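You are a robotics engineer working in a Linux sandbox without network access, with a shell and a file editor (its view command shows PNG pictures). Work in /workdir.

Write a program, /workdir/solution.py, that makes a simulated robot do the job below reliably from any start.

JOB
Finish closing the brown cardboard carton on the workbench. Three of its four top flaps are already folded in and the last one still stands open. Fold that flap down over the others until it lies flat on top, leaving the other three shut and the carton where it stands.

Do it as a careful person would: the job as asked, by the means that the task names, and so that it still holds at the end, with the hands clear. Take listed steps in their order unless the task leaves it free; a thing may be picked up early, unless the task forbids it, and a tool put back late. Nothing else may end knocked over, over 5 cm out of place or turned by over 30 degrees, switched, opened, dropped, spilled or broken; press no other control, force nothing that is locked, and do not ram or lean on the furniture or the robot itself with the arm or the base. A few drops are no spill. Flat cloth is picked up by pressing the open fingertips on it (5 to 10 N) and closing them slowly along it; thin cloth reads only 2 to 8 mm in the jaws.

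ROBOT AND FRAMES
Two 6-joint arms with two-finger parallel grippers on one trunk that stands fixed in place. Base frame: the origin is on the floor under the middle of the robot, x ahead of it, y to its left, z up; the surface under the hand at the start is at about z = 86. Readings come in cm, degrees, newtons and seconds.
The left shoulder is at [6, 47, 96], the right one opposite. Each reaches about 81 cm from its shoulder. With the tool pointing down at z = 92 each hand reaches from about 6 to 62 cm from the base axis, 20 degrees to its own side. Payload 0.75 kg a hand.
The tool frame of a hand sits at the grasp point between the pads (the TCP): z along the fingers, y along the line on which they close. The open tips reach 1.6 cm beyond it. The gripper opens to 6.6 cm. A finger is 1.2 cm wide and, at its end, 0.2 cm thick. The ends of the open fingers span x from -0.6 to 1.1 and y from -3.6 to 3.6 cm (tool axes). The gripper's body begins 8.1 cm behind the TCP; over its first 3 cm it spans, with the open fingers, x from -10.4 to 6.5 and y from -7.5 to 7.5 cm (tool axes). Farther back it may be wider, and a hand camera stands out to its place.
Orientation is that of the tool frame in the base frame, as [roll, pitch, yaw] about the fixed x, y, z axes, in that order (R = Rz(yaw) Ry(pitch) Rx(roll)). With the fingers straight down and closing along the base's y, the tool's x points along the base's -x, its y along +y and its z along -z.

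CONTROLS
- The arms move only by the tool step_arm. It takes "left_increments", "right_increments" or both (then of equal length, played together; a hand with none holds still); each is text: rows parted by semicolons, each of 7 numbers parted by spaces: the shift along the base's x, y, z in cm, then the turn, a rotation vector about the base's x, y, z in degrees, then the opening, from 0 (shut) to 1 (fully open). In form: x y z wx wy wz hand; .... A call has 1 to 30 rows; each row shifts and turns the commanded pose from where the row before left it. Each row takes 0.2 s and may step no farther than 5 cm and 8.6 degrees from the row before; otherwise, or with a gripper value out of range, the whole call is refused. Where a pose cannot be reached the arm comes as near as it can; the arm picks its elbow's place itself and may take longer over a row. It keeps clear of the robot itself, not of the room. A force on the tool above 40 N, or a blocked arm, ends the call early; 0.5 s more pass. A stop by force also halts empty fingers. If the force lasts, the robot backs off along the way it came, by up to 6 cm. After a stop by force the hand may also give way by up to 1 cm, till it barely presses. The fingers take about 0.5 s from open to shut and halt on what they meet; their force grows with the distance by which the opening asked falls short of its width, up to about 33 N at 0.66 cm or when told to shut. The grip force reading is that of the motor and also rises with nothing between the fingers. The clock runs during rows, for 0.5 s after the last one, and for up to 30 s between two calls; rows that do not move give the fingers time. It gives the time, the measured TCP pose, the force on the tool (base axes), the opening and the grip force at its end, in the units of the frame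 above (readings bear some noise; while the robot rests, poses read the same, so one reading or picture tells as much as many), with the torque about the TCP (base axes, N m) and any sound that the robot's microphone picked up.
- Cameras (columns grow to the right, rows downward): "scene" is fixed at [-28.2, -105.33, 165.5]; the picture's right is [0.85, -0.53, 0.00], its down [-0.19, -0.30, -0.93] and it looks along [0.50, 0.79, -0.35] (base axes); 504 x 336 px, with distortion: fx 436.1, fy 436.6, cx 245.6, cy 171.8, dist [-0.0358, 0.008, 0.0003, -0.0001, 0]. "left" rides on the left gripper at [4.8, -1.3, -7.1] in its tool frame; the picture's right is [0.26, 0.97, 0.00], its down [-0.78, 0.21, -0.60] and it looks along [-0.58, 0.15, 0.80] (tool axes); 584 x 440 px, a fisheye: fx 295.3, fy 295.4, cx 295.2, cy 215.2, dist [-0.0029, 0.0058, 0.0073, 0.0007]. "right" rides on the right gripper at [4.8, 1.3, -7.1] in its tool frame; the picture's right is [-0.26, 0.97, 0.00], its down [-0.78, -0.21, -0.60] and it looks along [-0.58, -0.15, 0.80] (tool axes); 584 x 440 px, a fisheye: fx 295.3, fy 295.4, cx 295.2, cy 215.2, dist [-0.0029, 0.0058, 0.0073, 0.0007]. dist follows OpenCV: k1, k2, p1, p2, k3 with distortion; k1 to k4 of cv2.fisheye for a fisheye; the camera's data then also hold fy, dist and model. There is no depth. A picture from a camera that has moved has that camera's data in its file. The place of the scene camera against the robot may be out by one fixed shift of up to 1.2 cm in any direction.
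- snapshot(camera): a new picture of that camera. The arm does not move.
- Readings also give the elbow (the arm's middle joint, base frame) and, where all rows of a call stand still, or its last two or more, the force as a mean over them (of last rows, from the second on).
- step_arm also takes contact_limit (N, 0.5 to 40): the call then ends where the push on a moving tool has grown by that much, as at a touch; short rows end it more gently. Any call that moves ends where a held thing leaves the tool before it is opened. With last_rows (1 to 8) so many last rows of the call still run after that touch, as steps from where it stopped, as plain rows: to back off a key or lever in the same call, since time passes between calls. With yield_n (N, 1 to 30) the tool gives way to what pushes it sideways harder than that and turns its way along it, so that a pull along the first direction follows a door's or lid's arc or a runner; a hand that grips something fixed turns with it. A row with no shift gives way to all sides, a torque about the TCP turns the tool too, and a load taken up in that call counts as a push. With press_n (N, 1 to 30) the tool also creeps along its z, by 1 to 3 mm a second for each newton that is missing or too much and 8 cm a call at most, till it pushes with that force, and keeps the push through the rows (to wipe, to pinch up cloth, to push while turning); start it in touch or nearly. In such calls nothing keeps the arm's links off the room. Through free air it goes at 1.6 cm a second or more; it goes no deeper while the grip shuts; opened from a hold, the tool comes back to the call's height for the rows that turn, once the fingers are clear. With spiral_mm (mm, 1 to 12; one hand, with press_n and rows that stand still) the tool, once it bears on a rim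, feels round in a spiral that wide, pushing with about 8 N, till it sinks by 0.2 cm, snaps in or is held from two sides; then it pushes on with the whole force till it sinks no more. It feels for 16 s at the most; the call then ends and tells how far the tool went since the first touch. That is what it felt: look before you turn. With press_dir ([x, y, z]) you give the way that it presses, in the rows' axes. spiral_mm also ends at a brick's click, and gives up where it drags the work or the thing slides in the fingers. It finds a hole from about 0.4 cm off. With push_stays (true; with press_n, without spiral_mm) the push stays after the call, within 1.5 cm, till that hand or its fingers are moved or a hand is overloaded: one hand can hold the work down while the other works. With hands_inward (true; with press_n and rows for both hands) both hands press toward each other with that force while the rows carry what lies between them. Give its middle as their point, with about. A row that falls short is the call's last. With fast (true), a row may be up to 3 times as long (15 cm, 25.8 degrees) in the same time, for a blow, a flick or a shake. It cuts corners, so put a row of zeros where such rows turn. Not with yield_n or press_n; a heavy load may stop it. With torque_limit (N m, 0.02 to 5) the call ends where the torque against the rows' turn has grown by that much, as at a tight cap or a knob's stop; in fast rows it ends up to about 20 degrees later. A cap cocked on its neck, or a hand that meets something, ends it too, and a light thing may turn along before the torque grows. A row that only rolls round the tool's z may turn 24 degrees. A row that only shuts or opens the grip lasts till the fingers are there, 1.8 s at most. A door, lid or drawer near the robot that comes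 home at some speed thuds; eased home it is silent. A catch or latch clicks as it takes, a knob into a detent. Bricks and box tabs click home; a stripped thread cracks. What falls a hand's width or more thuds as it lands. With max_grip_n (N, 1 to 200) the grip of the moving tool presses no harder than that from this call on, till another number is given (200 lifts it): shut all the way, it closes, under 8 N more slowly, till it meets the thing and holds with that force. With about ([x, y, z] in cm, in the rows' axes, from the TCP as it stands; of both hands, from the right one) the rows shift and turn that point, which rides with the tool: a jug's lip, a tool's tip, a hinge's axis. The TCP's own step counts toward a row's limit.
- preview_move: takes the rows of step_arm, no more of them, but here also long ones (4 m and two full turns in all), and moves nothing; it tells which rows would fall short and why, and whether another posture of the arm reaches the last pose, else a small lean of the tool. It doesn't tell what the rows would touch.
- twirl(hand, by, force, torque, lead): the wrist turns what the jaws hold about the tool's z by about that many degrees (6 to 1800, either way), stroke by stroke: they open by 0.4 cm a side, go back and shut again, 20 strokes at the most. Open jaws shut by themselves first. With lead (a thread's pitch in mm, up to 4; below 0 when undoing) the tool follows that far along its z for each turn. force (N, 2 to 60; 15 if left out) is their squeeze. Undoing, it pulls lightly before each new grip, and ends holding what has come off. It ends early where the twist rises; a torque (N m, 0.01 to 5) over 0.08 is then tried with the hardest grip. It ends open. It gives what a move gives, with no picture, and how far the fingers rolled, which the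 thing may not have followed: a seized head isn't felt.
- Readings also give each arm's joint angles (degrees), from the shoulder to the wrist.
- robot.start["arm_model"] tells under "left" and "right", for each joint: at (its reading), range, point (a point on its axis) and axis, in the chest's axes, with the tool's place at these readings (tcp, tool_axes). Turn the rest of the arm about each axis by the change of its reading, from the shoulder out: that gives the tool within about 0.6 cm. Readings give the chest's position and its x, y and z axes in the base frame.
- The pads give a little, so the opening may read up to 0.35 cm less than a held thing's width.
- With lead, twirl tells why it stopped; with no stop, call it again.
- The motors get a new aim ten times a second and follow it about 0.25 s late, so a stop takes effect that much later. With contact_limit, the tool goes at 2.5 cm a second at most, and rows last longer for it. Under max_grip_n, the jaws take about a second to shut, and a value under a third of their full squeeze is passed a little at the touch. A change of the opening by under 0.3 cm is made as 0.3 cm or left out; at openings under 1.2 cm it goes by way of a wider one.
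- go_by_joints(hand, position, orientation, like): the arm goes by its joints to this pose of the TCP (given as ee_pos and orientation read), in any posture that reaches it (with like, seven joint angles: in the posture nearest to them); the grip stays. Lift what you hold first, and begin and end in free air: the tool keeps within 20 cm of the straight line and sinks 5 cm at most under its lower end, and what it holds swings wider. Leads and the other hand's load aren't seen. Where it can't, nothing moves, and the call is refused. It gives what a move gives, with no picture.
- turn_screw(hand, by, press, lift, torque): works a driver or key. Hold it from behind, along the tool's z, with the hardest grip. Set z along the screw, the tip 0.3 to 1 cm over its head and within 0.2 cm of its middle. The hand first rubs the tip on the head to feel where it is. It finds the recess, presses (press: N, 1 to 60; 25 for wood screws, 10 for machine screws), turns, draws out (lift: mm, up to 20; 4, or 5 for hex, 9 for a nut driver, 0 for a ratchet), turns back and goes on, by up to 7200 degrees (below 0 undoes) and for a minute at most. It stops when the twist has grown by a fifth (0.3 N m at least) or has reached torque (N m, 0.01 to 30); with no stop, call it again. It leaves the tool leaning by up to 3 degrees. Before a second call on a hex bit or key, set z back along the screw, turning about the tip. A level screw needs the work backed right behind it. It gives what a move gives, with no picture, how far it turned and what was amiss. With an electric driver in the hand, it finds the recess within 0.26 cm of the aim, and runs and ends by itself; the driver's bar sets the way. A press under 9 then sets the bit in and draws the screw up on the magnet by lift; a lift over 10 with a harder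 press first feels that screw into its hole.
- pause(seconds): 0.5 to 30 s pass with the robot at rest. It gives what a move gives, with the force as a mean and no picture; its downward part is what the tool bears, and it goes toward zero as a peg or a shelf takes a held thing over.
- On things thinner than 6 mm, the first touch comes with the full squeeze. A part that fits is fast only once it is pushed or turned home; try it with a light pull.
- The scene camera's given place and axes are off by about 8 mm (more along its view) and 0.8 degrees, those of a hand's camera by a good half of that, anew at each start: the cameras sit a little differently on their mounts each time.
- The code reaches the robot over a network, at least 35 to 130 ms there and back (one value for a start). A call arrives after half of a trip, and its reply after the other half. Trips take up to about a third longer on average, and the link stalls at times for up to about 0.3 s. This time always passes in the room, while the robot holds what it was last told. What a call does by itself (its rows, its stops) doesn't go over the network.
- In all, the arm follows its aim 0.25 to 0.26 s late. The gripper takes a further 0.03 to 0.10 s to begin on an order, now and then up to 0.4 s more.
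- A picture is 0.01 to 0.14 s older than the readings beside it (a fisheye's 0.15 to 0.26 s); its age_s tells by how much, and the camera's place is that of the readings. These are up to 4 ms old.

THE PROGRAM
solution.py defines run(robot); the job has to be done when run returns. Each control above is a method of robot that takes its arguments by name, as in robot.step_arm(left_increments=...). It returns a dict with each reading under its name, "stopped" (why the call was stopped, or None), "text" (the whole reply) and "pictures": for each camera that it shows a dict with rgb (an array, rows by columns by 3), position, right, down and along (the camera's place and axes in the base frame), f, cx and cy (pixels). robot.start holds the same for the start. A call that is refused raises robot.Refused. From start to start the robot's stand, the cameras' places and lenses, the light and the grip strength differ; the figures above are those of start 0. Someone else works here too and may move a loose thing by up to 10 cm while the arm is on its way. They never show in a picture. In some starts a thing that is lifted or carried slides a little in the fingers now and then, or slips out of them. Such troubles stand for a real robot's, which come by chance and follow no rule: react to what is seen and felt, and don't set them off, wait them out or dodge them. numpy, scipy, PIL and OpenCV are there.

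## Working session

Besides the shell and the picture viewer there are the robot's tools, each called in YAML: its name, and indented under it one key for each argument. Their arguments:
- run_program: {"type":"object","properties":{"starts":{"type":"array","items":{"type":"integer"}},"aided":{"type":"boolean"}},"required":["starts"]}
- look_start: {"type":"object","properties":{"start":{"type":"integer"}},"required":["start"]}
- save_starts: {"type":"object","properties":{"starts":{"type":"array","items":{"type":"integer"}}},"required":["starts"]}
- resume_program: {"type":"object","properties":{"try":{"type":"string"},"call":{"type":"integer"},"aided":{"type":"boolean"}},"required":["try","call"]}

Start 0 reads:
t: 0.0
left_ee_pos: [30.08, 47.02, 115.78]
left_orientation: [-179.9, -0.4, 180.0]
left_ft_force: [-0.5, 0.3, 0.7]
left_moment: [0.01, 0.0, -0.04]
left_grip_width: 6.6
left_gripper_force: 0.1
left_joint angles: [-0.2, -19.2, 0.0, 90.8, 0.1, 108.9, -0.2]
left_elbow: [1.8, 46.98, 126.3]
right_ee_pos: [30.04, -46.96, 115.87]
right_orientation: [179.9, -0.3, 179.9]
right_ft_force: [0.0, 0.3, -0.1]
right_moment: [0.01, 0.04, 0.0]
right_grip_width: 6.6
right_gripper_force: 0.0
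right_joint angles: [0.0, -19.3, 0.0, 90.7, 0.1, 108.9, 0.1]
right_elbow: [1.7, -47.0, 126.31]
chest position: [-0.01, -0.01, 95.99]
chest axes: [[1.0, 0.0, 0.0], [0.0, 1.0, 0.0], [0.0, 0.0, 1.0]]
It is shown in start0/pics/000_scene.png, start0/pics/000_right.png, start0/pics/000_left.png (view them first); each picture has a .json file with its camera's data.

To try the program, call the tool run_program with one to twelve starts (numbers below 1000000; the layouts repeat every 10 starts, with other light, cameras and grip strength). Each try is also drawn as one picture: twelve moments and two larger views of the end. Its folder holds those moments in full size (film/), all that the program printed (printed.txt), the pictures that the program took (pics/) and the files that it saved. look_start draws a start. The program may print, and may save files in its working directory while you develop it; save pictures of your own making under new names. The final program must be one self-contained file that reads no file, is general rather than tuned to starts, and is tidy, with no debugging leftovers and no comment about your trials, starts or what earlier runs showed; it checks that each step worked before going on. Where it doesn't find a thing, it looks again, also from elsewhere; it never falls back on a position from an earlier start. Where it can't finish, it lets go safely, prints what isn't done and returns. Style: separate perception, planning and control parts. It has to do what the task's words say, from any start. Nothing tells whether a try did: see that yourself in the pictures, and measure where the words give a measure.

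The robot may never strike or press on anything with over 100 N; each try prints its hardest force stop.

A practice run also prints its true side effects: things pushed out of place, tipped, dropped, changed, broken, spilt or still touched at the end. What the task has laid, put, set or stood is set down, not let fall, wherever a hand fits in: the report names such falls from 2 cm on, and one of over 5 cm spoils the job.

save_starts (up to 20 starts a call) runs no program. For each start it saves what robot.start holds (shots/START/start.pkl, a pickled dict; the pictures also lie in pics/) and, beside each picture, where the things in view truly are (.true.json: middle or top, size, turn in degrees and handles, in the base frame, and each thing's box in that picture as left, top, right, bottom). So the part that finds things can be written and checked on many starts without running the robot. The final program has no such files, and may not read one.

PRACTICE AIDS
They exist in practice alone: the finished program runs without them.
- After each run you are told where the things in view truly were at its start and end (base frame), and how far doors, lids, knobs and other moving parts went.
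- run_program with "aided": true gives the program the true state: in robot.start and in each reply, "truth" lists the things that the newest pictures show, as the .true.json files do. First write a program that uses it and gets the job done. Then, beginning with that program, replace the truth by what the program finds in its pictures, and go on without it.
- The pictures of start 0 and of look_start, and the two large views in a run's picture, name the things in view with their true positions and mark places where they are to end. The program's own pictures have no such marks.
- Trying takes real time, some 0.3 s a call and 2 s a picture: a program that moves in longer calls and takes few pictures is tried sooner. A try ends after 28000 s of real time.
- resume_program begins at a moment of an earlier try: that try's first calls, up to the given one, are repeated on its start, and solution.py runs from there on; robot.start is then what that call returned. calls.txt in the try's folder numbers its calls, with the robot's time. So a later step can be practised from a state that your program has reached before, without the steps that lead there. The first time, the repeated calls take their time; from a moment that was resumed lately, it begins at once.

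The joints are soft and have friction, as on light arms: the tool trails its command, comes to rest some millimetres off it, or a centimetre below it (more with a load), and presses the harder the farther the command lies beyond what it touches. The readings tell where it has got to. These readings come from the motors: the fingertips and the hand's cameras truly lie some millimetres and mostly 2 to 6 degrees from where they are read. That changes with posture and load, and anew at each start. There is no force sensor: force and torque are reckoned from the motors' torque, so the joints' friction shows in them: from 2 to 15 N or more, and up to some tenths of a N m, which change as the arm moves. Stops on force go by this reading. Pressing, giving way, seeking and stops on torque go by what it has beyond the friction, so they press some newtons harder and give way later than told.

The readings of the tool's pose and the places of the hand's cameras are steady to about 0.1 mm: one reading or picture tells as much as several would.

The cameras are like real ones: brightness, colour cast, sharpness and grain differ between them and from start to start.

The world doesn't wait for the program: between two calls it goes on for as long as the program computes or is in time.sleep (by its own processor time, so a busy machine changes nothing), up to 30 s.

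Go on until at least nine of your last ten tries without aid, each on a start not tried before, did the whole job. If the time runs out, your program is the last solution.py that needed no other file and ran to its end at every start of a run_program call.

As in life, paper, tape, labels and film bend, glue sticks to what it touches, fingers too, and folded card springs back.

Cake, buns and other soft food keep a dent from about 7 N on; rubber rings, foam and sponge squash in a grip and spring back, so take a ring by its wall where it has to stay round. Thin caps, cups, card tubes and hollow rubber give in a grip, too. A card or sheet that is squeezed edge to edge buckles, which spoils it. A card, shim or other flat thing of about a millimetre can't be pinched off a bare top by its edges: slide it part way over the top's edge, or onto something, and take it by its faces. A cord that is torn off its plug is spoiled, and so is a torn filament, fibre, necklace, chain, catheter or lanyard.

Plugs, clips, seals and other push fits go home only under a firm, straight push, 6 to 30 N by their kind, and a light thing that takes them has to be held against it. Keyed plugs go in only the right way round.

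```bash
cd /workdir; ls -laR . | head -50; cat start0/pics/*.json
```

```text
.:
total 16
drwxr-xr-x  4 agent agent 4096 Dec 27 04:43 .
drwxr-xr-x 22 root  root  4096 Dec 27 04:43 ..
drwxr-xr-x  2 agent agent 4096 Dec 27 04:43 pics
drwxr-xr-x  3 agent agent 4096 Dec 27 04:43 start0

./pics:
total 8
drwxr-xr-x 2 agent agent 4096 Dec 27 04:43 .
drwxr-xr-x 4 agent agent 4096 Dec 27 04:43 ..

./start0:
total 12
drwxr-xr-x 3 agent agent 4096 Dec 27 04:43 .
drwxr-xr-x 4 agent agent 4096 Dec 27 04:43 ..
drwxr-xr-x 2 agent agent 4096 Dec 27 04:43 pics

./start0/pics:
total 1064
drwxr-xr-x 2 agent agent   4096 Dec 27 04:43 .
drwxr-xr-x 3 agent agent   4096 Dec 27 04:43 ..
-rw-r--r-- 1 agent agent    270 Jan  1  1970 000_left.json
-rw-r--r-- 1 agent agent 345809 Jan  1  1970 000_left.png
-rw-r--r-- 1 agent agent    272 Jan  1  1970 000_right.json
-rw-r--r-- 1 agent agent 411072 Jan  1  1970 000_right.png
-rw-r--r-- 1 agent agent    274 Jan  1  1970 000_scene.json
-rw-r--r-- 1 agent agent 304425 Jan  1  1970 000_scene.png
{"position": [25.27, 45.77, 122.92], "right": [-0.2555, 0.9669, 0.0006], "down": [0.78, 0.2057, 0.5911], "along": [0.5713, 0.1515, -0.8066], "f": 295.3, "cx": 295.2, "cy": 215.2, "fy": 295.4, "dist": [-0.0029, 0.0058, 0.0073, 0.0007], "model": "fisheye", "age_s": 0.206}{"position": [25.23, -45.73, 122.88], "right": [0.258, 0.9661, 0.0019], "down": [0.7777, -0.2089, 0.5929], "along": [0.5733, -0.1515, -0.8052], "f": 295.3, "cx": 295.2, "cy": 215.2, "fy": 295.4, "dist": [-0.0029, 0.0058, 0.0073, 0.0007], "model": "fisheye", "age_s": 0.22}{"position": [-28.2, -105.33, 165.5], "right": [0.8464, -0.5326, 0.0], "down": [-0.1891, -0.3004, -0.9349], "along": [0.4979, 0.7913, -0.355], "f": 436.1, "cx": 245.6, "cy": 171.8, "fy": 436.6, "dist": [-0.0358, 0.008, 0.0003, -0.0001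, 0], "model": "radial", "age_s": 0.033}
```

View /workdir/start0/pics/000_scene.png

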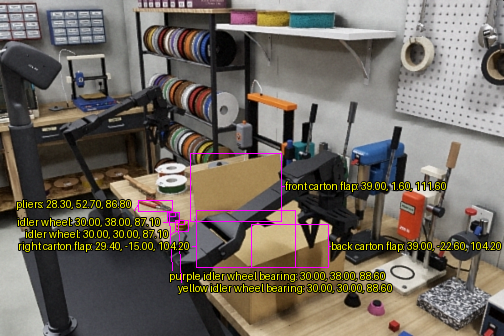

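View /workdir/start0/pics/000_right.png

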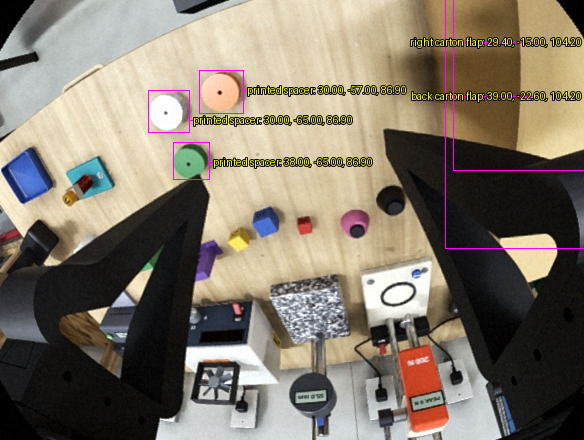

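View /workdir/start0/pics/000_left.png

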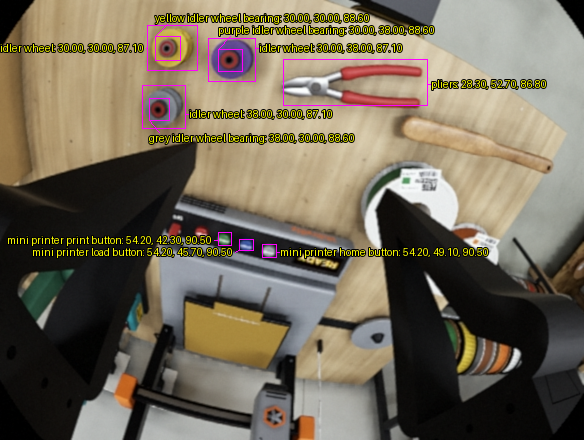

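save_starts:
  starts: [0,1,2,3,4,5,6,7,8,9,10,11,12,13,14,15,16,17,18,19]

```text
shots/0: start.pkl, pics/000_scene.true.json, pics/000_right.true.json, pics/000_left.true.json
shots/1: start.pkl, pics/000_scene.true.json, pics/000_right.true.json, pics/000_left.true.json
shots/2: start.pkl, pics/000_scene.true.json, pics/000_right.true.json, pics/000_left.true.json
shots/3: start.pkl, pics/000_scene.true.json, pics/000_right.true.json, pics/000_left.true.json
shots/4: start.pkl, pics/000_scene.true.json, pics/000_right.true.json, pics/000_left.true.json
shots/5: start.pkl, pics/000_scene.true.json, pics/000_right.true.json, pics/000_left.true.json
shots/6: start.pkl, pics/000_scene.true.json, pics/000_right.true.json, pics/000_left.true.json
shots/7: start.pkl, pics/000_scene.true.json, pics/000_right.true.json, pics/000_left.true.json
shots/8: start.pkl, pics/000_scene.true.json, pics/000_right.true.json, pics/000_left.true.json
shots/9: start.pkl, pics/000_scene.true.json, pics/000_right.true.json, pics/000_left.true.json
shots/10: start.pkl, pics/000_scene.true.json, pics/000_right.true.json, pics/000_left.true.json
shots/11: start.pkl, pics/000_scene.true.json, pics/000_right.true.json, pics/000_left.true.json
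shots/12: start.pkl, pics/000_scene.true.json, pics/000_right.true.json, pics/000_left.true.json
shots/13: start.pkl, pics/000_scene.true.json, pics/000_right.true.json, pics/000_left.true.json
shots/14: start.pkl, pics/000_scene.true.json, pics/000_right.true.json, pics/000_left.true.json
shots/15: start.pkl, pics/000_scene.true.json, pics/000_right.true.json, pics/000_left.true.json
shots/16: start.pkl, pics/000_scene.true.json, pics/000_right.true.json, pics/000_left.true.json
shots/17: start.pkl, pics/000_scene.true.json, pics/000_right.true.json, pics/000_left.true.json
shots/18: start.pkl, pics/000_scene.true.json, pics/000_right.true.json, pics/000_left.true.json
shots/19: start.pkl, pics/000_scene.true.json, pics/000_right.true.json, pics/000_left.true.json
```

```bash
cd /workdir; ls shots/0 shots/0/pics; cat shots/0/pics/000_scene.true.json; echo; python3 -c "
import pickle,json
s=pickle.load(open('shots/0/start.pkl','rb'))
for k,v in s.items():
    if k=='pictures':
        for c,p in v.items(): print(c,{a:(b if a!='rgb' else b.shape) for a,b in p.items()})
    else: print(k,v)
for i in range(20):
    print('--',i)
    seen=set()
    for c in ['scene','left','right']:
        t=json.load(open(f'shots/{i}/pics/000_{c}.true.json'))
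        L=t if isinstance(t,list) else t.get('things',t)
        for o in L:
            if 'carton' in str(o) and o['name'] not in seen:
                seen.add(o['name']);print(c,o)
"; nproc; python3 -c "import cv2,scipy,numpy;print(cv2.__version__,scipy.__version__,numpy.__version__)"; pip list 2>/dev/null
```

```text
shots/0:
pics
start.pkl

shots/0/pics:
000_left.json
000_left.png
000_left.true.json
000_right.json
000_right.png
000_right.true.json
000_scene.json
000_scene.png
000_scene.true.json
{"time_s": 0.0, "things": [{"name": "front carton flap", "centre": [39.0, 1.6, 111.6], "handles": [[39.0, 2.8, 118.1]], "moves": "turns", "axis": [-1.0, 0.0, 0.0], "pivot": [39.0, 0.2, 104.1], "now": 100.0, "shut_open": [0.0, 255.0], "box": [190, 153, 281, 221]}, {"name": "back carton flap", "centre": [39.0, -22.6, 104.2], "handles": [[39.0, -16.0, 104.2]], "moves": "turns", "axis": [1.0, 0.0, 0.0], "pivot": [39.0, -30.2, 104.1], "now": -0.0, "shut_open": [0.0, 255.0], "box": [251, 224, 328, 267]}, {"name": "purple idler wheel bearing", "centre": [30.0, 38.0, 88.6], "moves": "slides", "axis": [0.0, 0.0, -1.0], "now": 0.0, "shut_open": [0.0, 0.7], "box": [169, 212, 175, 216]}, {"name": "pliers", "centre": [28.3, 52.7, 86.8], "size": [17.3, 4.0, 1.6], "yaw": -70.0, "tilt": 1, "foot_top_z": [85.8, 87.7], "handles": [[27.6, 56.7, 86.7]], "box": [138, 200, 172, 211]}, {"name": "idler wheel", "centre": [30.0, 38.0, 87.1], "size": [4.8, 4.8, 2.2], "yaw": -180.0, "tilt": 0, "foot_top_z": [86.0, 88.2], "box": [167, 212, 179, 222]}, {"name": "printed spacer", "centre": [30.0, -57.0, 86.9], "size": [4.8, 4.7, 1.8], "yaw": -180.0, "tilt": 0, "foot_top_z": [86.0, 87.8]}, {"name": "yellow idler wheel bearing", "centre": [30.0, 30.0, 88.6], "moves": "slides", "axis": [0.0, 0.0, -1.0], "now":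 0.0, "shut_open": [0.0, 0.7], "box": [178, 220, 184, 224]}, {"name": "grey idler wheel bearing", "centre": [38.0, 30.0, 88.6], "moves": "slides", "axis": [0.0, 0.0, -1.0], "now": 0.0, "shut_open": [0.0, 0.7]}, {"name": "idler wheel", "centre": [30.0, 30.0, 87.1], "size": [4.8, 4.8, 2.2], "yaw": -180.0, "tilt": 0, "foot_top_z": [86.0, 88.2], "box": [175, 220, 188, 231]}, {"name": "printed spacer", "centre": [30.0, -65.0, 86.9], "size": [4.8, 4.7, 1.8], "yaw": -180.0, "tilt": 0, "foot_top_z": [86.0, 87.8]}, {"name": "right carton flap", "centre": [29.4, -15.0, 104.2], "handles": [[36.0, -15.0, 104.2]], "moves": "turns", "axis": [0.0, -1.0, 0.0], "pivot": [21.8, -15.0, 104.1], "now": -0.0, "shut_open": [0.0, 255.0], "box": [196, 210, 295, 267]}, {"name": "idler wheel", "centre": [38.0, 30.0, 87.1], "size": [4.8, 4.8, 2.2], "yaw": -180.0, "tilt": 0, "foot_top_z": [86.0, 88.2]}, {"name": "mini printer load button", "centre": [54.2, 45.7, 90.5], "handles": [[54.2, 45.7, 91.0]], "moves": "slides", "axis": [0.0, 0.0, -1.0], "now": -0.0, "shut_open": [0.0, 0.3]}, {"name": "printed spacer", "centre": [38.0, -65.0, 86.9], "size": [4.8, 4.7, 1.8], "yaw": 180.0, "tilt": 0, "foot_top_z": [86.0, 87.8]}, {"name": "mini printer home button", "centre": [54.2, 49.1, 90.5], "handles": [[54.2, 49.1, 91.0]], "moves": "slides", "axis": [0.0, 0.0, -1.0], "now": -0.0, "shut_open": [0.0, 0.3]}, {"name": "mini printer print button", "centre": [54.2, 42.3, 90.5], "handles": [[54.2, 42.3, 91.0]], "moves": "slides", "axis": [0.0, 0.0, -1.0], "now": -0.0, "shut_open": [0.0, 0.3]}]}
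stopped None
text t: 0.0
left_ee_pos: [30.08, 47.02, 115.78]
left_orientation: [-179.9, -0.4, 180.0]
left_ft_force: [-0.5, 0.3, 0.7]
left_moment: [0.01, 0.0, -0.04]
left_grip_width: 6.6
left_gripper_force: 0.1
left_joint angles: [-0.2, -19.2, 0.0, 90.8, 0.1, 108.9, -0.2]
left_elbow: [1.8, 46.98, 126.3]
right_ee_pos: [30.04, -46.96, 115.87]
right_orientation: [179.9, -0.3, 179.9]
right_ft_force: [0.0, 0.3, -0.1]
right_moment: [0.01, 0.04, 0.0]
right_grip_width: 6.6
right_gripper_force: 0.0
right_joint angles: [0.0, -19.3, 0.0, 90.7, 0.1, 108.9, 0.1]
right_elbow: [1.7, -47.0, 126.31]
chest position: [-0.01, -0.01, 95.99]
chest axes: [[1.0, 0.0, 0.0], [0.0, 1.0, 0.0], [0.0, 0.0, 1.0]]
t 0.0
left_ee_pos [30.08, 47.02, 115.78]
left_orientation [-179.9, -0.4, 180.0]
left_ft_force [-0.5, 0.3, 0.7]
left_moment [0.01, 0.0, -0.04]
left_grip_width 6.6
left_gripper_force 0.1
left_joint angles [-0.2, -19.2, 0.0, 90.8, 0.1, 108.9, -0.2]
left_elbow [1.8, 46.98, 126.3]
right_ee_pos [30.04, -46.96, 115.87]
right_orientation [179.9, -0.3, 179.9]
right_ft_force [0.0, 0.3, -0.1]
right_moment [0.01, 0.04, 0.0]
right_grip_width 6.6
right_gripper_force 0.0
right_joint angles [0.0, -19.3, 0.0, 90.7, 0.1, 108.9, 0.1]
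right_elbow [1.7, -47.0, 126.31]
chest position [-0.01, -0.01, 95.99]
chest axes [[1.0, 0.0, 0.0], [0.0, 1.0, 0.0], [0.0, 0.0, 1.0]]
scene {'position': array([ -28.2 , -105.33,  165.5 ]), 'right': array([ 0.8464, -0.5326,  0.    ]), 'down': array([-0.1891, -0.3004, -0.9349]), 'along': array([ 0.4979,  0.7913, -0.355 ]), 'f': 436.1, 'cx': 245.6, 'cy': 171.8, 'fy': 436.6, 'dist': array([-0.0358,  0.008 ,  0.0003, -0.0001,  0.    ]), 'model': 'radial', 'age_s': 0.033, 'rgb': (336, 504, 3)}
right {'position': array([ 25.23, -45.73, 122.88]), 'right': array([0.258 , 0.9661, 0.0019]), 'down': array([ 0.7777, -0.2089,  0.5929]), 'along': array([ 0.5733, -0.1515, -0.8052]), 'f': 295.3, 'cx': 295.2, 'cy': 215.2, 'fy': 295.4, 'dist': array([-0.0029,  0.0058,  0.0073,  0.0007]), 'model': 'fisheye', 'age_s': 0.22, 'rgb': (440, 584, 3)}
left {'position': array([ 25.27,  45.77, 122.92]), 'right': array([-2.555e-01,  9.669e-01,  6.000e-04]), 'down': array([0.78  , 0.2057, 0.5911]), 'along': array([ 0.5713,  0.1515, -0.8066]), 'f': 295.3, 'cx': 295.2, 'cy': 215.2, 'fy': 295.4, 'dist': array([-0.0029,  0.0058,  0.0073,  0.0007]), 'model': 'fisheye', 'age_s': 0.206, 'rgb': (440, 584, 3)}
arm_model {'left': {'at': [-0.16, -19.21, 0.0, 90.82, 0.1, 108.88, -0.16], 'range': [[-175.0, 175.0], [-104.0, 70.0], [0.0, 0.0], [2.0, 178.0], [-175.0, 175.0], [-105.0, 126.0], [-175.0, 175.0]], 'point': [[6.0, 47.0, -4.8], [6.0, 47.0, 0.0], [6.0, 47.0, 0.0], [1.75, 46.99, 30.29], [20.73, 47.04, 36.6], [30.22, 47.07, 39.76], [30.13, 47.05, 29.28]], 'axis': [[0.0, 0.0, -1.0], [-0.0027, 1.0, 0.0], [0.0, 0.0, 0.0], [-0.0027, 1.0, 0.0], [-0.9489, -0.0026, -0.3156], [-0.0021, 1.0, -0.0017], [0.0084, 0.0018, 1.0]], 'slides': [False, False, False, False, False, False, False], 'tcp': [30.06, 47.03, 19.78], 'tool_axes':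 [[-1.0, -0.0001, 0.0076], [-0.0001, 1.0, -0.0018], [-0.0076, -0.0018, -1.0]]}, 'right': {'at': [0.02, -19.3, 0.0, 90.73, 0.12, 108.88, 0.09], 'range': [[-175.0, 175.0], [-104.0, 70.0], [0.0, 0.0], [2.0, 178.0], [-175.0, 175.0], [-105.0, 126.0], [-175.0, 175.0]], 'point': [[6.0, -47.0, -4.81], [6.0, -47.0, 0.0], [6.0, -47.0, 0.0], [1.71, -47.0, 30.28], [20.66, -46.99, 36.65], [30.14, -46.99, 39.84], [30.09, -46.97, 29.36]], 'axis': [[0.0, 0.0, 1.0], [-0.0004, 1.0, 0.0], [0.0, 0.0, 0.0], [-0.0004, 1.0, 0.0], [0.9479, 0.0004, 0.3185], [-0.0011, 1.0, 0.0021], [-0.0054, 0.002, -1.0]], 'slides': [False, False, False, False, False, False, False], 'tcp': [30.04, -46.95, 19.86], 'tool_axes': [[-1.0, 0.0013, 0.0046], [0.0013, 1.0, 0.002], [-0.0046, 0.002, -1.0]]}}
-- 0
scene {'name': 'front carton flap', 'centre': [39.0, 1.6, 111.6], 'handles': [[39.0, 2.8, 118.1]], 'moves': 'turns', 'axis': [-1.0, 0.0, 0.0], 'pivot': [39.0, 0.2, 104.1], 'now': 100.0, 'shut_open': [0.0, 255.0], 'box': [190, 153, 281, 221]}
scene {'name': 'back carton flap', 'centre': [39.0, -22.6, 104.2], 'handles': [[39.0, -16.0, 104.2]], 'moves': 'turns', 'axis': [1.0, 0.0, 0.0], 'pivot': [39.0, -30.2, 104.1], 'now': -0.0, 'shut_open': [0.0, 255.0], 'box': [251, 224, 328, 267]}
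scene {'name': 'right carton flap', 'centre': [29.4, -15.0, 104.2], 'handles': [[36.0, -15.0, 104.2]], 'moves': 'turns', 'axis': [0.0, -1.0, 0.0], 'pivot': [21.8, -15.0, 104.1], 'now': -0.0, 'shut_open': [0.0, 255.0], 'box': [196, 210, 295, 267]}
-- 1
scene {'name': 'front carton flap', 'centre': [44.0, 1.6, 111.6], 'handles': [[44.0, 2.8, 118.1]], 'moves': 'turns', 'axis': [-1.0, 0.0, 0.0], 'pivot': [44.0, 0.2, 104.1], 'now': 100.0, 'shut_open': [0.0, 255.0], 'box': [252, 177, 372, 245]}
scene {'name': 'back carton flap', 'centre': [44.0, -22.6, 104.2], 'handles': [[44.0, -16.0, 104.2]], 'moves': 'turns', 'axis': [1.0, 0.0, 0.0], 'pivot': [44.0, -30.2, 104.1], 'now': -0.0, 'shut_open': [0.0, 255.0], 'box': [203, 252, 346, 293]}
scene {'name': 'right carton flap', 'centre': [34.4, -15.0, 104.2], 'handles': [[41.0, -15.0, 104.2]], 'moves': 'turns', 'axis': [0.0, -1.0, 0.0], 'pivot': [26.8, -15.0, 104.1], 'now': -0.0, 'shut_open': [0.0, 255.0], 'box': [201, 228, 299, 275]}
-- 2
scene {'name': 'front carton flap', 'centre': [39.0, -3.4, 111.6], 'handles': [[39.0, -2.2, 118.1]], 'moves': 'turns', 'axis': [-1.0, 0.0, 0.0], 'pivot': [39.0, -4.8, 104.1], 'now': 100.0, 'shut_open': [0.0, 255.0], 'box': [229, 143, 389, 237]}
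scene {'name': 'back carton flap', 'centre': [39.0, -27.6, 104.2], 'handles': [[39.0, -21.0, 104.2]], 'moves': 'turns', 'axis': [1.0, 0.0, 0.0], 'pivot': [39.0, -35.2, 104.1], 'now': -0.0, 'shut_open': [0.0, 255.0], 'box': [163, 259, 363, 347]}
scene {'name': 'right carton flap', 'centre': [29.4, -20.0, 104.2], 'handles': [[36.0, -20.0, 104.2]], 'moves': 'turns', 'axis': [0.0, -1.0, 0.0], 'pivot': [21.8, -20.0, 104.1], 'now': -0.0, 'shut_open': [0.0, 255.0], 'box': [161, 207, 290, 311]}
scene {'name': 'left carton flap', 'centre': [48.6, -20.0, 104.2], 'handles': [[42.0, -20.0, 104.2]], 'moves': 'turns', 'axis': [0.0, 1.0, 0.0], 'pivot': [56.2, -20.0, 104.1], 'now': -0.0, 'shut_open': [0.0, 255.0], 'box': [268, 223, 380, 347]}
-- 3
scene {'name': 'front carton flap', 'centre': [39.0, 1.6, 111.6], 'handles': [[39.0, 2.8, 118.1]], 'moves': 'turns', 'axis': [-1.0, 0.0, 0.0], 'pivot': [39.0, 0.2, 104.1], 'now': 100.0, 'shut_open': [0.0, 255.0], 'box': [274, 168, 434, 292]}
scene {'name': 'back carton flap', 'centre': [39.0, -22.6, 104.2], 'handles': [[39.0, -16.0, 104.2]], 'moves': 'turns', 'axis': [1.0, 0.0, 0.0], 'pivot': [39.0, -30.2, 104.1], 'now': -0.0, 'shut_open': [0.0, 255.0], 'box': [163, 284, 298, 346]}
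scene {'name': 'right carton flap', 'centre': [29.4, -15.0, 104.2], 'handles': [[36.0, -15.0, 104.2]], 'moves': 'turns', 'axis': [0.0, -1.0, 0.0], 'pivot': [21.8, -15.0, 104.1], 'now': -0.0, 'shut_open': [0.0, 255.0], 'box': [163, 233, 327, 320]}
-- 4
scene {'name': 'front carton flap', 'centre': [44.0, 1.6, 111.6], 'handles': [[44.0, 2.8, 118.1]], 'moves': 'turns', 'axis': [-1.0, 0.0, 0.0], 'pivot': [44.0, 0.2, 104.1], 'now': 100.0, 'shut_open': [0.0, 255.0], 'box': [292, 176, 461, 299]}
scene {'name': 'back carton flap', 'centre': [44.0, -22.6, 104.2], 'handles': [[44.0, -16.0, 104.2]], 'moves': 'turns', 'axis': [1.0, 0.0, 0.0], 'pivot': [44.0, -30.2, 104.1], 'now': -0.0, 'shut_open': [0.0, 255.0], 'box': [185, 292, 324, 346]}
scene {'name': 'right carton flap', 'centre': [34.4, -15.0, 104.2], 'handles': [[41.0, -15.0, 104.2]], 'moves': 'turns', 'axis': [0.0, -1.0, 0.0], 'pivot': [26.8, -15.0, 104.1], 'now': -0.0, 'shut_open': [0.0, 255.0], 'box': [185, 242, 349, 329]}
-- 5
scene {'name': 'front carton flap', 'centre': [39.0, -3.4, 111.6], 'handles': [[39.0, -2.2, 118.1]], 'moves': 'turns', 'axis': [-1.0, 0.0, 0.0], 'pivot': [39.0, -4.8, 104.1], 'now': 100.0, 'shut_open': [0.0, 255.0], 'box': [258, 171, 421, 288]}
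scene {'name': 'back carton flap', 'centre': [39.0, -27.6, 104.2], 'handles': [[39.0, -21.0, 104.2]], 'moves': 'turns', 'axis': [1.0, 0.0, 0.0], 'pivot': [39.0, -35.2, 104.1], 'now': -0.0, 'shut_open': [0.0, 255.0], 'box': [140, 284, 283, 346]}
scene {'name': 'right carton flap', 'centre': [29.4, -20.0, 104.2], 'handles': [[36.0, -20.0, 104.2]], 'moves': 'turns', 'axis': [0.0, -1.0, 0.0], 'pivot': [21.8, -20.0, 104.1], 'now': -0.0, 'shut_open': [0.0, 255.0], 'box': [141, 239, 313, 317]}
scene {'name': 'left carton flap', 'centre': [48.6, -20.0, 104.2], 'handles': [[42.0, -20.0, 104.2]], 'moves': 'turns', 'axis': [0.0, 1.0, 0.0], 'pivot': [56.2, -20.0, 104.1], 'now': -0.0, 'shut_open': [0.0, 255.0], 'box': [221, 264, 409, 346]}
-- 6
scene {'name': 'front carton flap', 'centre': [39.0, 1.6, 111.6], 'handles': [[39.0, 2.8, 118.1]], 'moves': 'turns', 'axis': [-1.0, 0.0, 0.0], 'pivot': [39.0, 0.2, 104.1], 'now': 100.0, 'shut_open': [0.0, 255.0], 'box': [269, 158, 428, 275]}
scene {'name': 'back carton flap', 'centre': [39.0, -22.6, 104.2], 'handles': [[39.0, -16.0, 104.2]], 'moves': 'turns', 'axis': [1.0, 0.0, 0.0], 'pivot': [39.0, -30.2, 104.1], 'now': -0.0, 'shut_open': [0.0, 255.0], 'box': [168, 273, 300, 346]}
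scene {'name': 'right carton flap', 'centre': [29.4, -15.0, 104.2], 'handles': [[36.0, -15.0, 104.2]], 'moves': 'turns', 'axis': [0.0, -1.0, 0.0], 'pivot': [21.8, -15.0, 104.1], 'now': -0.0, 'shut_open': [0.0, 255.0], 'box': [168, 222, 323, 312]}
-- 7
scene {'name': 'front carton flap', 'centre': [44.0, 1.6, 111.6], 'handles': [[44.0, 2.8, 118.1]], 'moves': 'turns', 'axis': [-1.0, 0.0, 0.0], 'pivot': [44.0, 0.2, 104.1], 'now': 100.0, 'shut_open': [0.0, 255.0], 'box': [288, 176, 455, 290]}
scene {'name': 'back carton flap', 'centre': [44.0, -22.6, 104.2], 'handles': [[44.0, -16.0, 104.2]], 'moves': 'turns', 'axis': [1.0, 0.0, 0.0], 'pivot': [44.0, -30.2, 104.1], 'now': -0.0, 'shut_open': [0.0, 255.0], 'box': [184, 287, 324, 346]}
scene {'name': 'right carton flap', 'centre': [34.4, -15.0, 104.2], 'handles': [[41.0, -15.0, 104.2]], 'moves': 'turns', 'axis': [0.0, -1.0, 0.0], 'pivot': [26.8, -15.0, 104.1], 'now': -0.0, 'shut_open': [0.0, 255.0], 'box': [185, 242, 345, 320]}
-- 8
scene {'name': 'front carton flap', 'centre': [39.0, -3.4, 111.6], 'handles': [[39.0, -2.2, 118.1]], 'moves': 'turns', 'axis': [-1.0, 0.0, 0.0], 'pivot': [39.0, -4.8, 104.1], 'now': 100.0, 'shut_open': [0.0, 255.0], 'box': [248, 158, 401, 292]}
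scene {'name': 'back carton flap', 'centre': [39.0, -27.6, 104.2], 'handles': [[39.0, -21.0, 104.2]], 'moves': 'turns', 'axis': [1.0, 0.0, 0.0], 'pivot': [39.0, -35.2, 104.1], 'now': -0.0, 'shut_open': [0.0, 255.0], 'box': [130, 278, 262, 346]}
scene {'name': 'right carton flap', 'centre': [29.4, -20.0, 104.2], 'handles': [[36.0, -20.0, 104.2]], 'moves': 'turns', 'axis': [0.0, -1.0, 0.0], 'pivot': [21.8, -20.0, 104.1], 'now': -0.0, 'shut_open': [0.0, 255.0], 'box': [131, 222, 296, 318]}
scene {'name': 'left carton flap', 'centre': [48.6, -20.0, 104.2], 'handles': [[42.0, -20.0, 104.2]], 'moves': 'turns', 'axis': [0.0, 1.0, 0.0], 'pivot': [56.2, -20.0, 104.1], 'now': -0.0, 'shut_open': [0.0, 255.0], 'box': [199, 257, 381, 346]}
-- 9
scene {'name': 'front carton flap', 'centre': [39.0, 1.6, 111.6], 'handles': [[39.0, 2.8, 118.1]], 'moves': 'turns', 'axis': [-1.0, 0.0, 0.0], 'pivot': [39.0, 0.2, 104.1], 'now': 100.0, 'shut_open': [0.0, 255.0], 'box': [193, 163, 265, 241]}
scene {'name': 'back carton flap', 'centre': [39.0, -22.6, 104.2], 'handles': [[39.0, -16.0, 104.2]], 'moves': 'turns', 'axis': [1.0, 0.0, 0.0], 'pivot': [39.0, -30.2, 104.1], 'now': -0.0, 'shut_open': [0.0, 255.0], 'box': [272, 231, 293, 242]}
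scene {'name': 'right carton flap', 'centre': [29.4, -15.0, 104.2], 'handles': [[36.0, -15.0, 104.2]], 'moves': 'turns', 'axis': [0.0, -1.0, 0.0], 'pivot': [21.8, -15.0, 104.1], 'now': -0.0, 'shut_open': [0.0, 255.0], 'box': [202, 223, 291, 275]}
-- 10
scene {'name': 'front carton flap', 'centre': [39.0, 1.6, 111.6], 'handles': [[39.0, 2.8, 118.1]], 'moves': 'turns', 'axis': [-1.0, 0.0, 0.0], 'pivot': [39.0, 0.2, 104.1], 'now': 100.0, 'shut_open': [0.0, 255.0], 'box': [194, 179, 265, 248]}
scene {'name': 'back carton flap', 'centre': [39.0, -22.6, 104.2], 'handles': [[39.0, -16.0, 104.2]], 'moves': 'turns', 'axis': [1.0, 0.0, 0.0], 'pivot': [39.0, -30.2, 104.1], 'now': -0.0, 'shut_open': [0.0, 255.0], 'box': [275, 236, 348, 271]}
scene {'name': 'right carton flap', 'centre': [29.4, -15.0, 104.2], 'handles': [[36.0, -15.0, 104.2]], 'moves': 'turns', 'axis': [0.0, -1.0, 0.0], 'pivot': [21.8, -15.0, 104.1], 'now': -0.0, 'shut_open': [0.0, 255.0], 'box': [203, 235, 306, 271]}
-- 11
scene {'name': 'front carton flap', 'centre': [44.0, 1.6, 111.6], 'handles': [[44.0, 2.8, 118.1]], 'moves': 'turns', 'axis': [-1.0, 0.0, 0.0], 'pivot': [44.0, 0.2, 104.1], 'now': 100.0, 'shut_open': [0.0, 255.0], 'box': [218, 159, 325, 210]}
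scene {'name': 'back carton flap', 'centre': [44.0, -22.6, 104.2], 'handles': [[44.0, -16.0, 104.2]], 'moves': 'turns', 'axis': [1.0, 0.0, 0.0], 'pivot': [44.0, -30.2, 104.1], 'now': -0.0, 'shut_open': [0.0, 255.0], 'box': [225, 230, 359, 262]}
scene {'name': 'right carton flap', 'centre': [34.4, -15.0, 104.2], 'handles': [[41.0, -15.0, 104.2]], 'moves': 'turns', 'axis': [0.0, -1.0, 0.0], 'pivot': [26.8, -15.0, 104.1], 'now': -0.0, 'shut_open': [0.0, 255.0], 'box': [217, 210, 284, 261]}
-- 12
scene {'name': 'front carton flap', 'centre': [39.0, -3.4, 111.6], 'handles': [[39.0, -2.2, 118.1]], 'moves': 'turns', 'axis': [-1.0, 0.0, 0.0], 'pivot': [39.0, -4.8, 104.1], 'now': 100.0, 'shut_open': [0.0, 255.0], 'box': [173, 144, 291, 252]}
scene {'name': 'back carton flap', 'centre': [39.0, -27.6, 104.2], 'handles': [[39.0, -21.0, 104.2]], 'moves': 'turns', 'axis': [1.0, 0.0, 0.0], 'pivot': [39.0, -35.2, 104.1], 'now': -0.0, 'shut_open': [0.0, 255.0], 'box': [288, 245, 401, 321]}
scene {'name': 'right carton flap', 'centre': [29.4, -20.0, 104.2], 'handles': [[36.0, -20.0, 104.2]], 'moves': 'turns', 'axis': [0.0, -1.0, 0.0], 'pivot': [21.8, -20.0, 104.1], 'now': -0.0, 'shut_open': [0.0, 255.0], 'box': [186, 228, 348, 317]}
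scene {'name': 'left carton flap', 'centre': [48.6, -20.0, 104.2], 'handles': [[42.0, -20.0, 104.2]], 'moves': 'turns', 'axis': [0.0, 1.0, 0.0], 'pivot': [56.2, -20.0, 104.1], 'now': -0.0, 'shut_open': [0.0, 255.0], 'box': [252, 201, 399, 276]}
-- 13
scene {'name': 'front carton flap', 'centre': [39.0, 1.6, 111.6], 'handles': [[39.0, 2.8, 118.1]], 'moves': 'turns', 'axis': [-1.0, 0.0, 0.0], 'pivot': [39.0, 0.2, 104.1], 'now': 100.0, 'shut_open': [0.0, 255.0], 'box': [270, 163, 415, 303]}
scene {'name': 'back carton flap', 'centre': [39.0, -22.6, 104.2], 'handles': [[39.0, -16.0, 104.2]], 'moves': 'turns', 'axis': [1.0, 0.0, 0.0], 'pivot': [39.0, -30.2, 104.1], 'now': -0.0, 'shut_open': [0.0, 255.0], 'box': [149, 273, 272, 346]}
scene {'name': 'right carton flap', 'centre': [29.4, -15.0, 104.2], 'handles': [[36.0, -15.0, 104.2]], 'moves': 'turns', 'axis': [0.0, -1.0, 0.0], 'pivot': [21.8, -15.0, 104.1], 'now': -0.0, 'shut_open': [0.0, 255.0], 'box': [151, 224, 314, 315]}
-- 14
scene {'name': 'front carton flap', 'centre': [44.0, 1.6, 111.6], 'handles': [[44.0, 2.8, 118.1]], 'moves': 'turns', 'axis': [-1.0, 0.0, 0.0], 'pivot': [44.0, 0.2, 104.1], 'now': 100.0, 'shut_open': [0.0, 255.0], 'box': [285, 168, 460, 285]}
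scene {'name': 'back carton flap', 'centre': [44.0, -22.6, 104.2], 'handles': [[44.0, -16.0, 104.2]], 'moves': 'turns', 'axis': [1.0, 0.0, 0.0], 'pivot': [44.0, -30.2, 104.1], 'now': -0.0, 'shut_open': [0.0, 255.0], 'box': [186, 285, 329, 346]}
scene {'name': 'right carton flap', 'centre': [34.4, -15.0, 104.2], 'handles': [[41.0, -15.0, 104.2]], 'moves': 'turns', 'axis': [0.0, -1.0, 0.0], 'pivot': [26.8, -15.0, 104.1], 'now': -0.0, 'shut_open': [0.0, 255.0], 'box': [186, 236, 345, 323]}
-- 15
scene {'name': 'front carton flap', 'centre': [39.0, -3.4, 111.6], 'handles': [[39.0, -2.2, 118.1]], 'moves': 'turns', 'axis': [-1.0, 0.0, 0.0], 'pivot': [39.0, -4.8, 104.1], 'now': 100.0, 'shut_open': [0.0, 255.0], 'box': [179, 149, 277, 265]}
scene {'name': 'back carton flap', 'centre': [39.0, -27.6, 104.2], 'handles': [[39.0, -21.0, 104.2]], 'moves': 'turns', 'axis': [1.0, 0.0, 0.0], 'pivot': [39.0, -35.2, 104.1], 'now': -0.0, 'shut_open': [0.0, 255.0], 'box': [292, 247, 368, 276]}
scene {'name': 'right carton flap', 'centre': [29.4, -20.0, 104.2], 'handles': [[36.0, -20.0, 104.2]], 'moves': 'turns', 'axis': [0.0, -1.0, 0.0], 'pivot': [21.8, -20.0, 104.1], 'now': -0.0, 'shut_open': [0.0, 255.0], 'box': [194, 235, 343, 320]}
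scene {'name': 'left carton flap', 'centre': [48.6, -20.0, 104.2], 'handles': [[42.0, -20.0, 104.2]], 'moves': 'turns', 'axis': [0.0, 1.0, 0.0], 'pivot': [56.2, -20.0, 104.1], 'now': -0.0, 'shut_open': [0.0, 255.0], 'box': [246, 203, 382, 270]}
-- 16
scene {'name': 'front carton flap', 'centre': [39.0, 1.6, 111.6], 'handles': [[39.0, 2.8, 118.1]], 'moves': 'turns', 'axis': [-1.0, 0.0, 0.0], 'pivot': [39.0, 0.2, 104.1], 'now': 100.0, 'shut_open': [0.0, 255.0], 'box': [196, 177, 271, 245]}
scene {'name': 'back carton flap', 'centre': [39.0, -22.6, 104.2], 'handles': [[39.0, -16.0, 104.2]], 'moves': 'turns', 'axis': [1.0, 0.0, 0.0], 'pivot': [39.0, -30.2, 104.1], 'now': -0.0, 'shut_open': [0.0, 255.0], 'box': [278, 235, 354, 269]}
scene {'name': 'right carton flap', 'centre': [29.4, -15.0, 104.2], 'handles': [[36.0, -15.0, 104.2]], 'moves': 'turns', 'axis': [0.0, -1.0, 0.0], 'pivot': [21.8, -15.0, 104.1], 'now': -0.0, 'shut_open': [0.0, 255.0], 'box': [205, 232, 299, 269]}
-- 17
scene {'name': 'front carton flap', 'centre': [44.0, 1.6, 111.6], 'handles': [[44.0, 2.8, 118.1]], 'moves': 'turns', 'axis': [-1.0, 0.0, 0.0], 'pivot': [44.0, 0.2, 104.1], 'now': 100.0, 'shut_open': [0.0, 255.0], 'box': [281, 162, 425, 305]}
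scene {'name': 'back carton flap', 'centre': [44.0, -22.6, 104.2], 'handles': [[44.0, -16.0, 104.2]], 'moves': 'turns', 'axis': [1.0, 0.0, 0.0], 'pivot': [44.0, -30.2, 104.1], 'now': -0.0, 'shut_open': [0.0, 255.0], 'box': [162, 268, 282, 346]}
scene {'name': 'right carton flap', 'centre': [34.4, -15.0, 104.2], 'handles': [[41.0, -15.0, 104.2]], 'moves': 'turns', 'axis': [0.0, -1.0, 0.0], 'pivot': [26.8, -15.0, 104.1], 'now': -0.0, 'shut_open': [0.0, 255.0], 'box': [163, 221, 324, 311]}
-- 18
scene {'name': 'front carton flap', 'centre': [39.0, -3.4, 111.6], 'handles': [[39.0, -2.2, 118.1]], 'moves': 'turns', 'axis': [-1.0, 0.0, 0.0], 'pivot': [39.0, -4.8, 104.1], 'now': 100.0, 'shut_open': [0.0, 255.0], 'box': [210, 163, 284, 245]}
scene {'name': 'back carton flap', 'centre': [39.0, -27.6, 104.2], 'handles': [[39.0, -21.0, 104.2]], 'moves': 'turns', 'axis': [1.0, 0.0, 0.0], 'pivot': [39.0, -35.2, 104.1], 'now': -0.0, 'shut_open': [0.0, 255.0], 'box': [291, 232, 365, 258]}
scene {'name': 'right carton flap', 'centre': [29.4, -20.0, 104.2], 'handles': [[36.0, -20.0, 104.2]], 'moves': 'turns', 'axis': [0.0, -1.0, 0.0], 'pivot': [21.8, -20.0, 104.1], 'now': -0.0, 'shut_open': [0.0, 255.0], 'box': [219, 226, 290, 269]}
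scene {'name': 'left carton flap', 'centre': [48.6, -20.0, 104.2], 'handles': [[42.0, -20.0, 104.2]], 'moves': 'turns', 'axis': [0.0, 1.0, 0.0], 'pivot': [56.2, -20.0, 104.1], 'now': -0.0, 'shut_open': [0.0, 255.0], 'box': [260, 204, 364, 252]}
-- 19
scene {'name': 'front carton flap', 'centre': [39.0, 1.6, 111.6], 'handles': [[39.0, 2.8, 118.1]], 'moves': 'turns', 'axis': [-1.0, 0.0, 0.0], 'pivot': [39.0, 0.2, 104.1], 'now': 100.0, 'shut_open': [0.0, 255.0], 'box': [266, 169, 438, 277]}
scene {'name': 'back carton flap', 'centre': [39.0, -22.6, 104.2], 'handles': [[39.0, -16.0, 104.2]], 'moves': 'turns', 'axis': [1.0, 0.0, 0.0], 'pivot': [39.0, -30.2, 104.1], 'now': -0.0, 'shut_open': [0.0, 255.0], 'box': [171, 283, 317, 346]}
scene {'name': 'right carton flap', 'centre': [29.4, -15.0, 104.2], 'handles': [[36.0, -15.0, 104.2]], 'moves': 'turns', 'axis': [0.0, -1.0, 0.0], 'pivot': [21.8, -15.0, 104.1], 'now': -0.0, 'shut_open': [0.0, 255.0], 'box': [170, 238, 328, 324]}
2
4.12.0 1.16.1 2.3.5
```

```bash
cd /workdir; cat > montage.py <<'E'
import sys,pickle,numpy as np,cv2
def montage(ims,cols,labels=None):
    h,w=ims[0].shape[:2]
    rows=(len(ims)+cols-1)//cols
    M=np.zeros((rows*h,cols*w,3),np.uint8)
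    for i,im in enumerate(ims):
        im=np.ascontiguousarray(im).copy()
        if labels: cv2.putText(im,str(labels[i]),(5,20),0,0.7,(255,0,0),2)
        M[i//cols*h:i//cols*h+im.shape[0],i%cols*w:i%cols*w+im.shape[1]]=im
    return M
def save(n,rgb): cv2.imwrite(n,rgb[...,::-1])
E
python3 -c "
from montage import *
S=[pickle.load(open(f'shots/{i}/start.pkl','rb')) for i in range(20)]
save('m_scene.png',montage([s['pictures']['scene']['rgb'] for s in S[:12]],3,list(range(12))))
save('m_scene2.png',montage([s['pictures']['scene']['rgb'] for s in S[12:]],3,list(range(12,20))))
save('m_right.png',montage([s['pictures']['right']['rgb'] for s in S[:9]],3,list(range(12))))
for s in S:
    p=s['pictures']['scene'];print(p['position'],p['along'],p['f'],p['rgb'].shape,s['right_ee_pos'],s['left_ee_pos'],s['chest position'])
"
```

```text
[ -28.2  -105.33  165.5 ] [ 0.4979  0.7913 -0.355 ] 436.1 (336, 504, 3) [30.04, -46.96, 115.87] [30.08, 47.02, 115.78] [-0.01, -0.01, 95.99]
[  74.91 -115.84  145.8 ] [-0.3912  0.9    -0.1922] 436.1 (336, 504, 3) [30.04, -47.01, 115.79] [30.04, 46.98, 115.77] [-0.01, 0.0, 96.01]
[ 52.96 -81.36 154.54] [-0.3071  0.8448 -0.4381] 410.4 (336, 504, 3) [30.04, -47.01, 115.79] [30.04, 47.03, 115.78] [-0.01, -0.0, 95.99]
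[ 81.2  -68.3  148.42] [-0.6657  0.678  -0.3117] 436.1 (336, 504, 3) [30.08, -46.99, 115.79] [30.01, 47.0, 115.79] [0.0, 0.01, 96.01]
[ 81.78 -72.23 145.9 ] [-0.6528  0.7037 -0.2804] 436.1 (336, 504, 3) [30.06, -46.97, 115.86] [30.03, 47.08, 115.83] [-0.0, -0.01, 95.99]
[ 80.13 -71.28 139.99] [-0.662   0.717  -0.2184] 436.1 (336, 504, 3) [30.07, -47.02, 115.85] [30.02, 46.97, 115.81] [0.01, -0.0, 95.98]
[ 75.68 -71.69 150.06] [-0.6035  0.72   -0.3426] 436.1 (336, 504, 3) [30.04, -46.98, 115.85] [30.01, 47.03, 115.83] [-0.01, -0.0, 96.01]
[ 80.25 -74.52 141.07] [-0.6415  0.7342 -0.2225] 436.1 (336, 504, 3) [30.07, -46.99, 115.83] [29.99, 46.98, 115.75] [-0.01, -0.0, 95.99]
[ 80.88 -66.37 154.34] [-0.6493  0.651  -0.3931] 436.1 (336, 504, 3) [30.05, -46.93, 115.86] [30.05, 46.99, 115.82] [-0.01, 0.01, 95.99]
[-61.18 -78.07 169.06] [ 0.7468  0.5627 -0.3544] 436.1 (336, 504, 3) [30.08, -46.96, 115.81] [30.04, 47.0, 115.79] [0.01, 0.01, 96.0]
[-69.44 -78.35 144.99] [ 0.8121  0.5616 -0.1585] 436.1 (336, 504, 3) [30.06, -46.94, 115.87] [30.06, 47.01, 115.77] [0.0, -0.01, 96.0]
[  21.07 -120.75  156.94] [ 0.0917  0.9488 -0.3022] 436.1 (336, 504, 3) [30.03, -47.01, 115.79] [30.04, 46.98, 115.8] [0.0, -0.01, 95.99]
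[-23.07 -69.04 155.2 ] [ 0.6501  0.6608 -0.3752] 436.1 (336, 504, 3) [30.04, -46.98, 115.76] [30.03, 47.0, 115.77] [0.0, -0.01, 96.0]
[ 88.75 -56.94 157.79] [-0.7263  0.5446 -0.4194] 436.1 (336, 504, 3) [30.08, -46.99, 115.8] [30.04, 47.01, 115.79] [0.01, -0.0, 95.99]
[ 75.43 -76.79 143.99] [-0.5901  0.7652 -0.2572] 436.1 (336, 504, 3) [30.06, -46.96, 115.84] [30.03, 47.06, 115.81] [-0.0, 0.0, 96.0]
[-33.39 -57.04 160.11] [ 0.744   0.5302 -0.4066] 436.1 (336, 504, 3) [30.07, -47.02, 115.85] [30.03, 46.97, 115.83] [-0.0, 0.01, 96.0]
[-65.56 -83.03 144.07] [ 0.786   0.5991 -0.1528] 436.1 (336, 504, 3) [30.04, -46.97, 115.85] [30.0, 47.03, 115.82] [-0.01, 0.02, 96.01]
[ 92.94 -56.5  159.63] [-0.7308  0.5195 -0.4428] 436.1 (336, 504, 3) [30.06, -47.0, 115.81] [30.02, 46.98, 115.77] [-0.0, -0.01, 96.01]
[-55.93 -81.49 172.26] [ 0.7074  0.5899 -0.3893] 436.1 (336, 504, 3) [30.04, -46.94, 115.85] [30.03, 47.0, 115.81] [0.0, -0.01, 96.0]
[ 68.02 -78.86 141.4 ] [-0.5247  0.8187 -0.2334] 436.1 (336, 504, 3) [30.09, -46.95, 115.8] [30.05, 47.0, 115.78] [-0.01, 0.01, 96.01]
```

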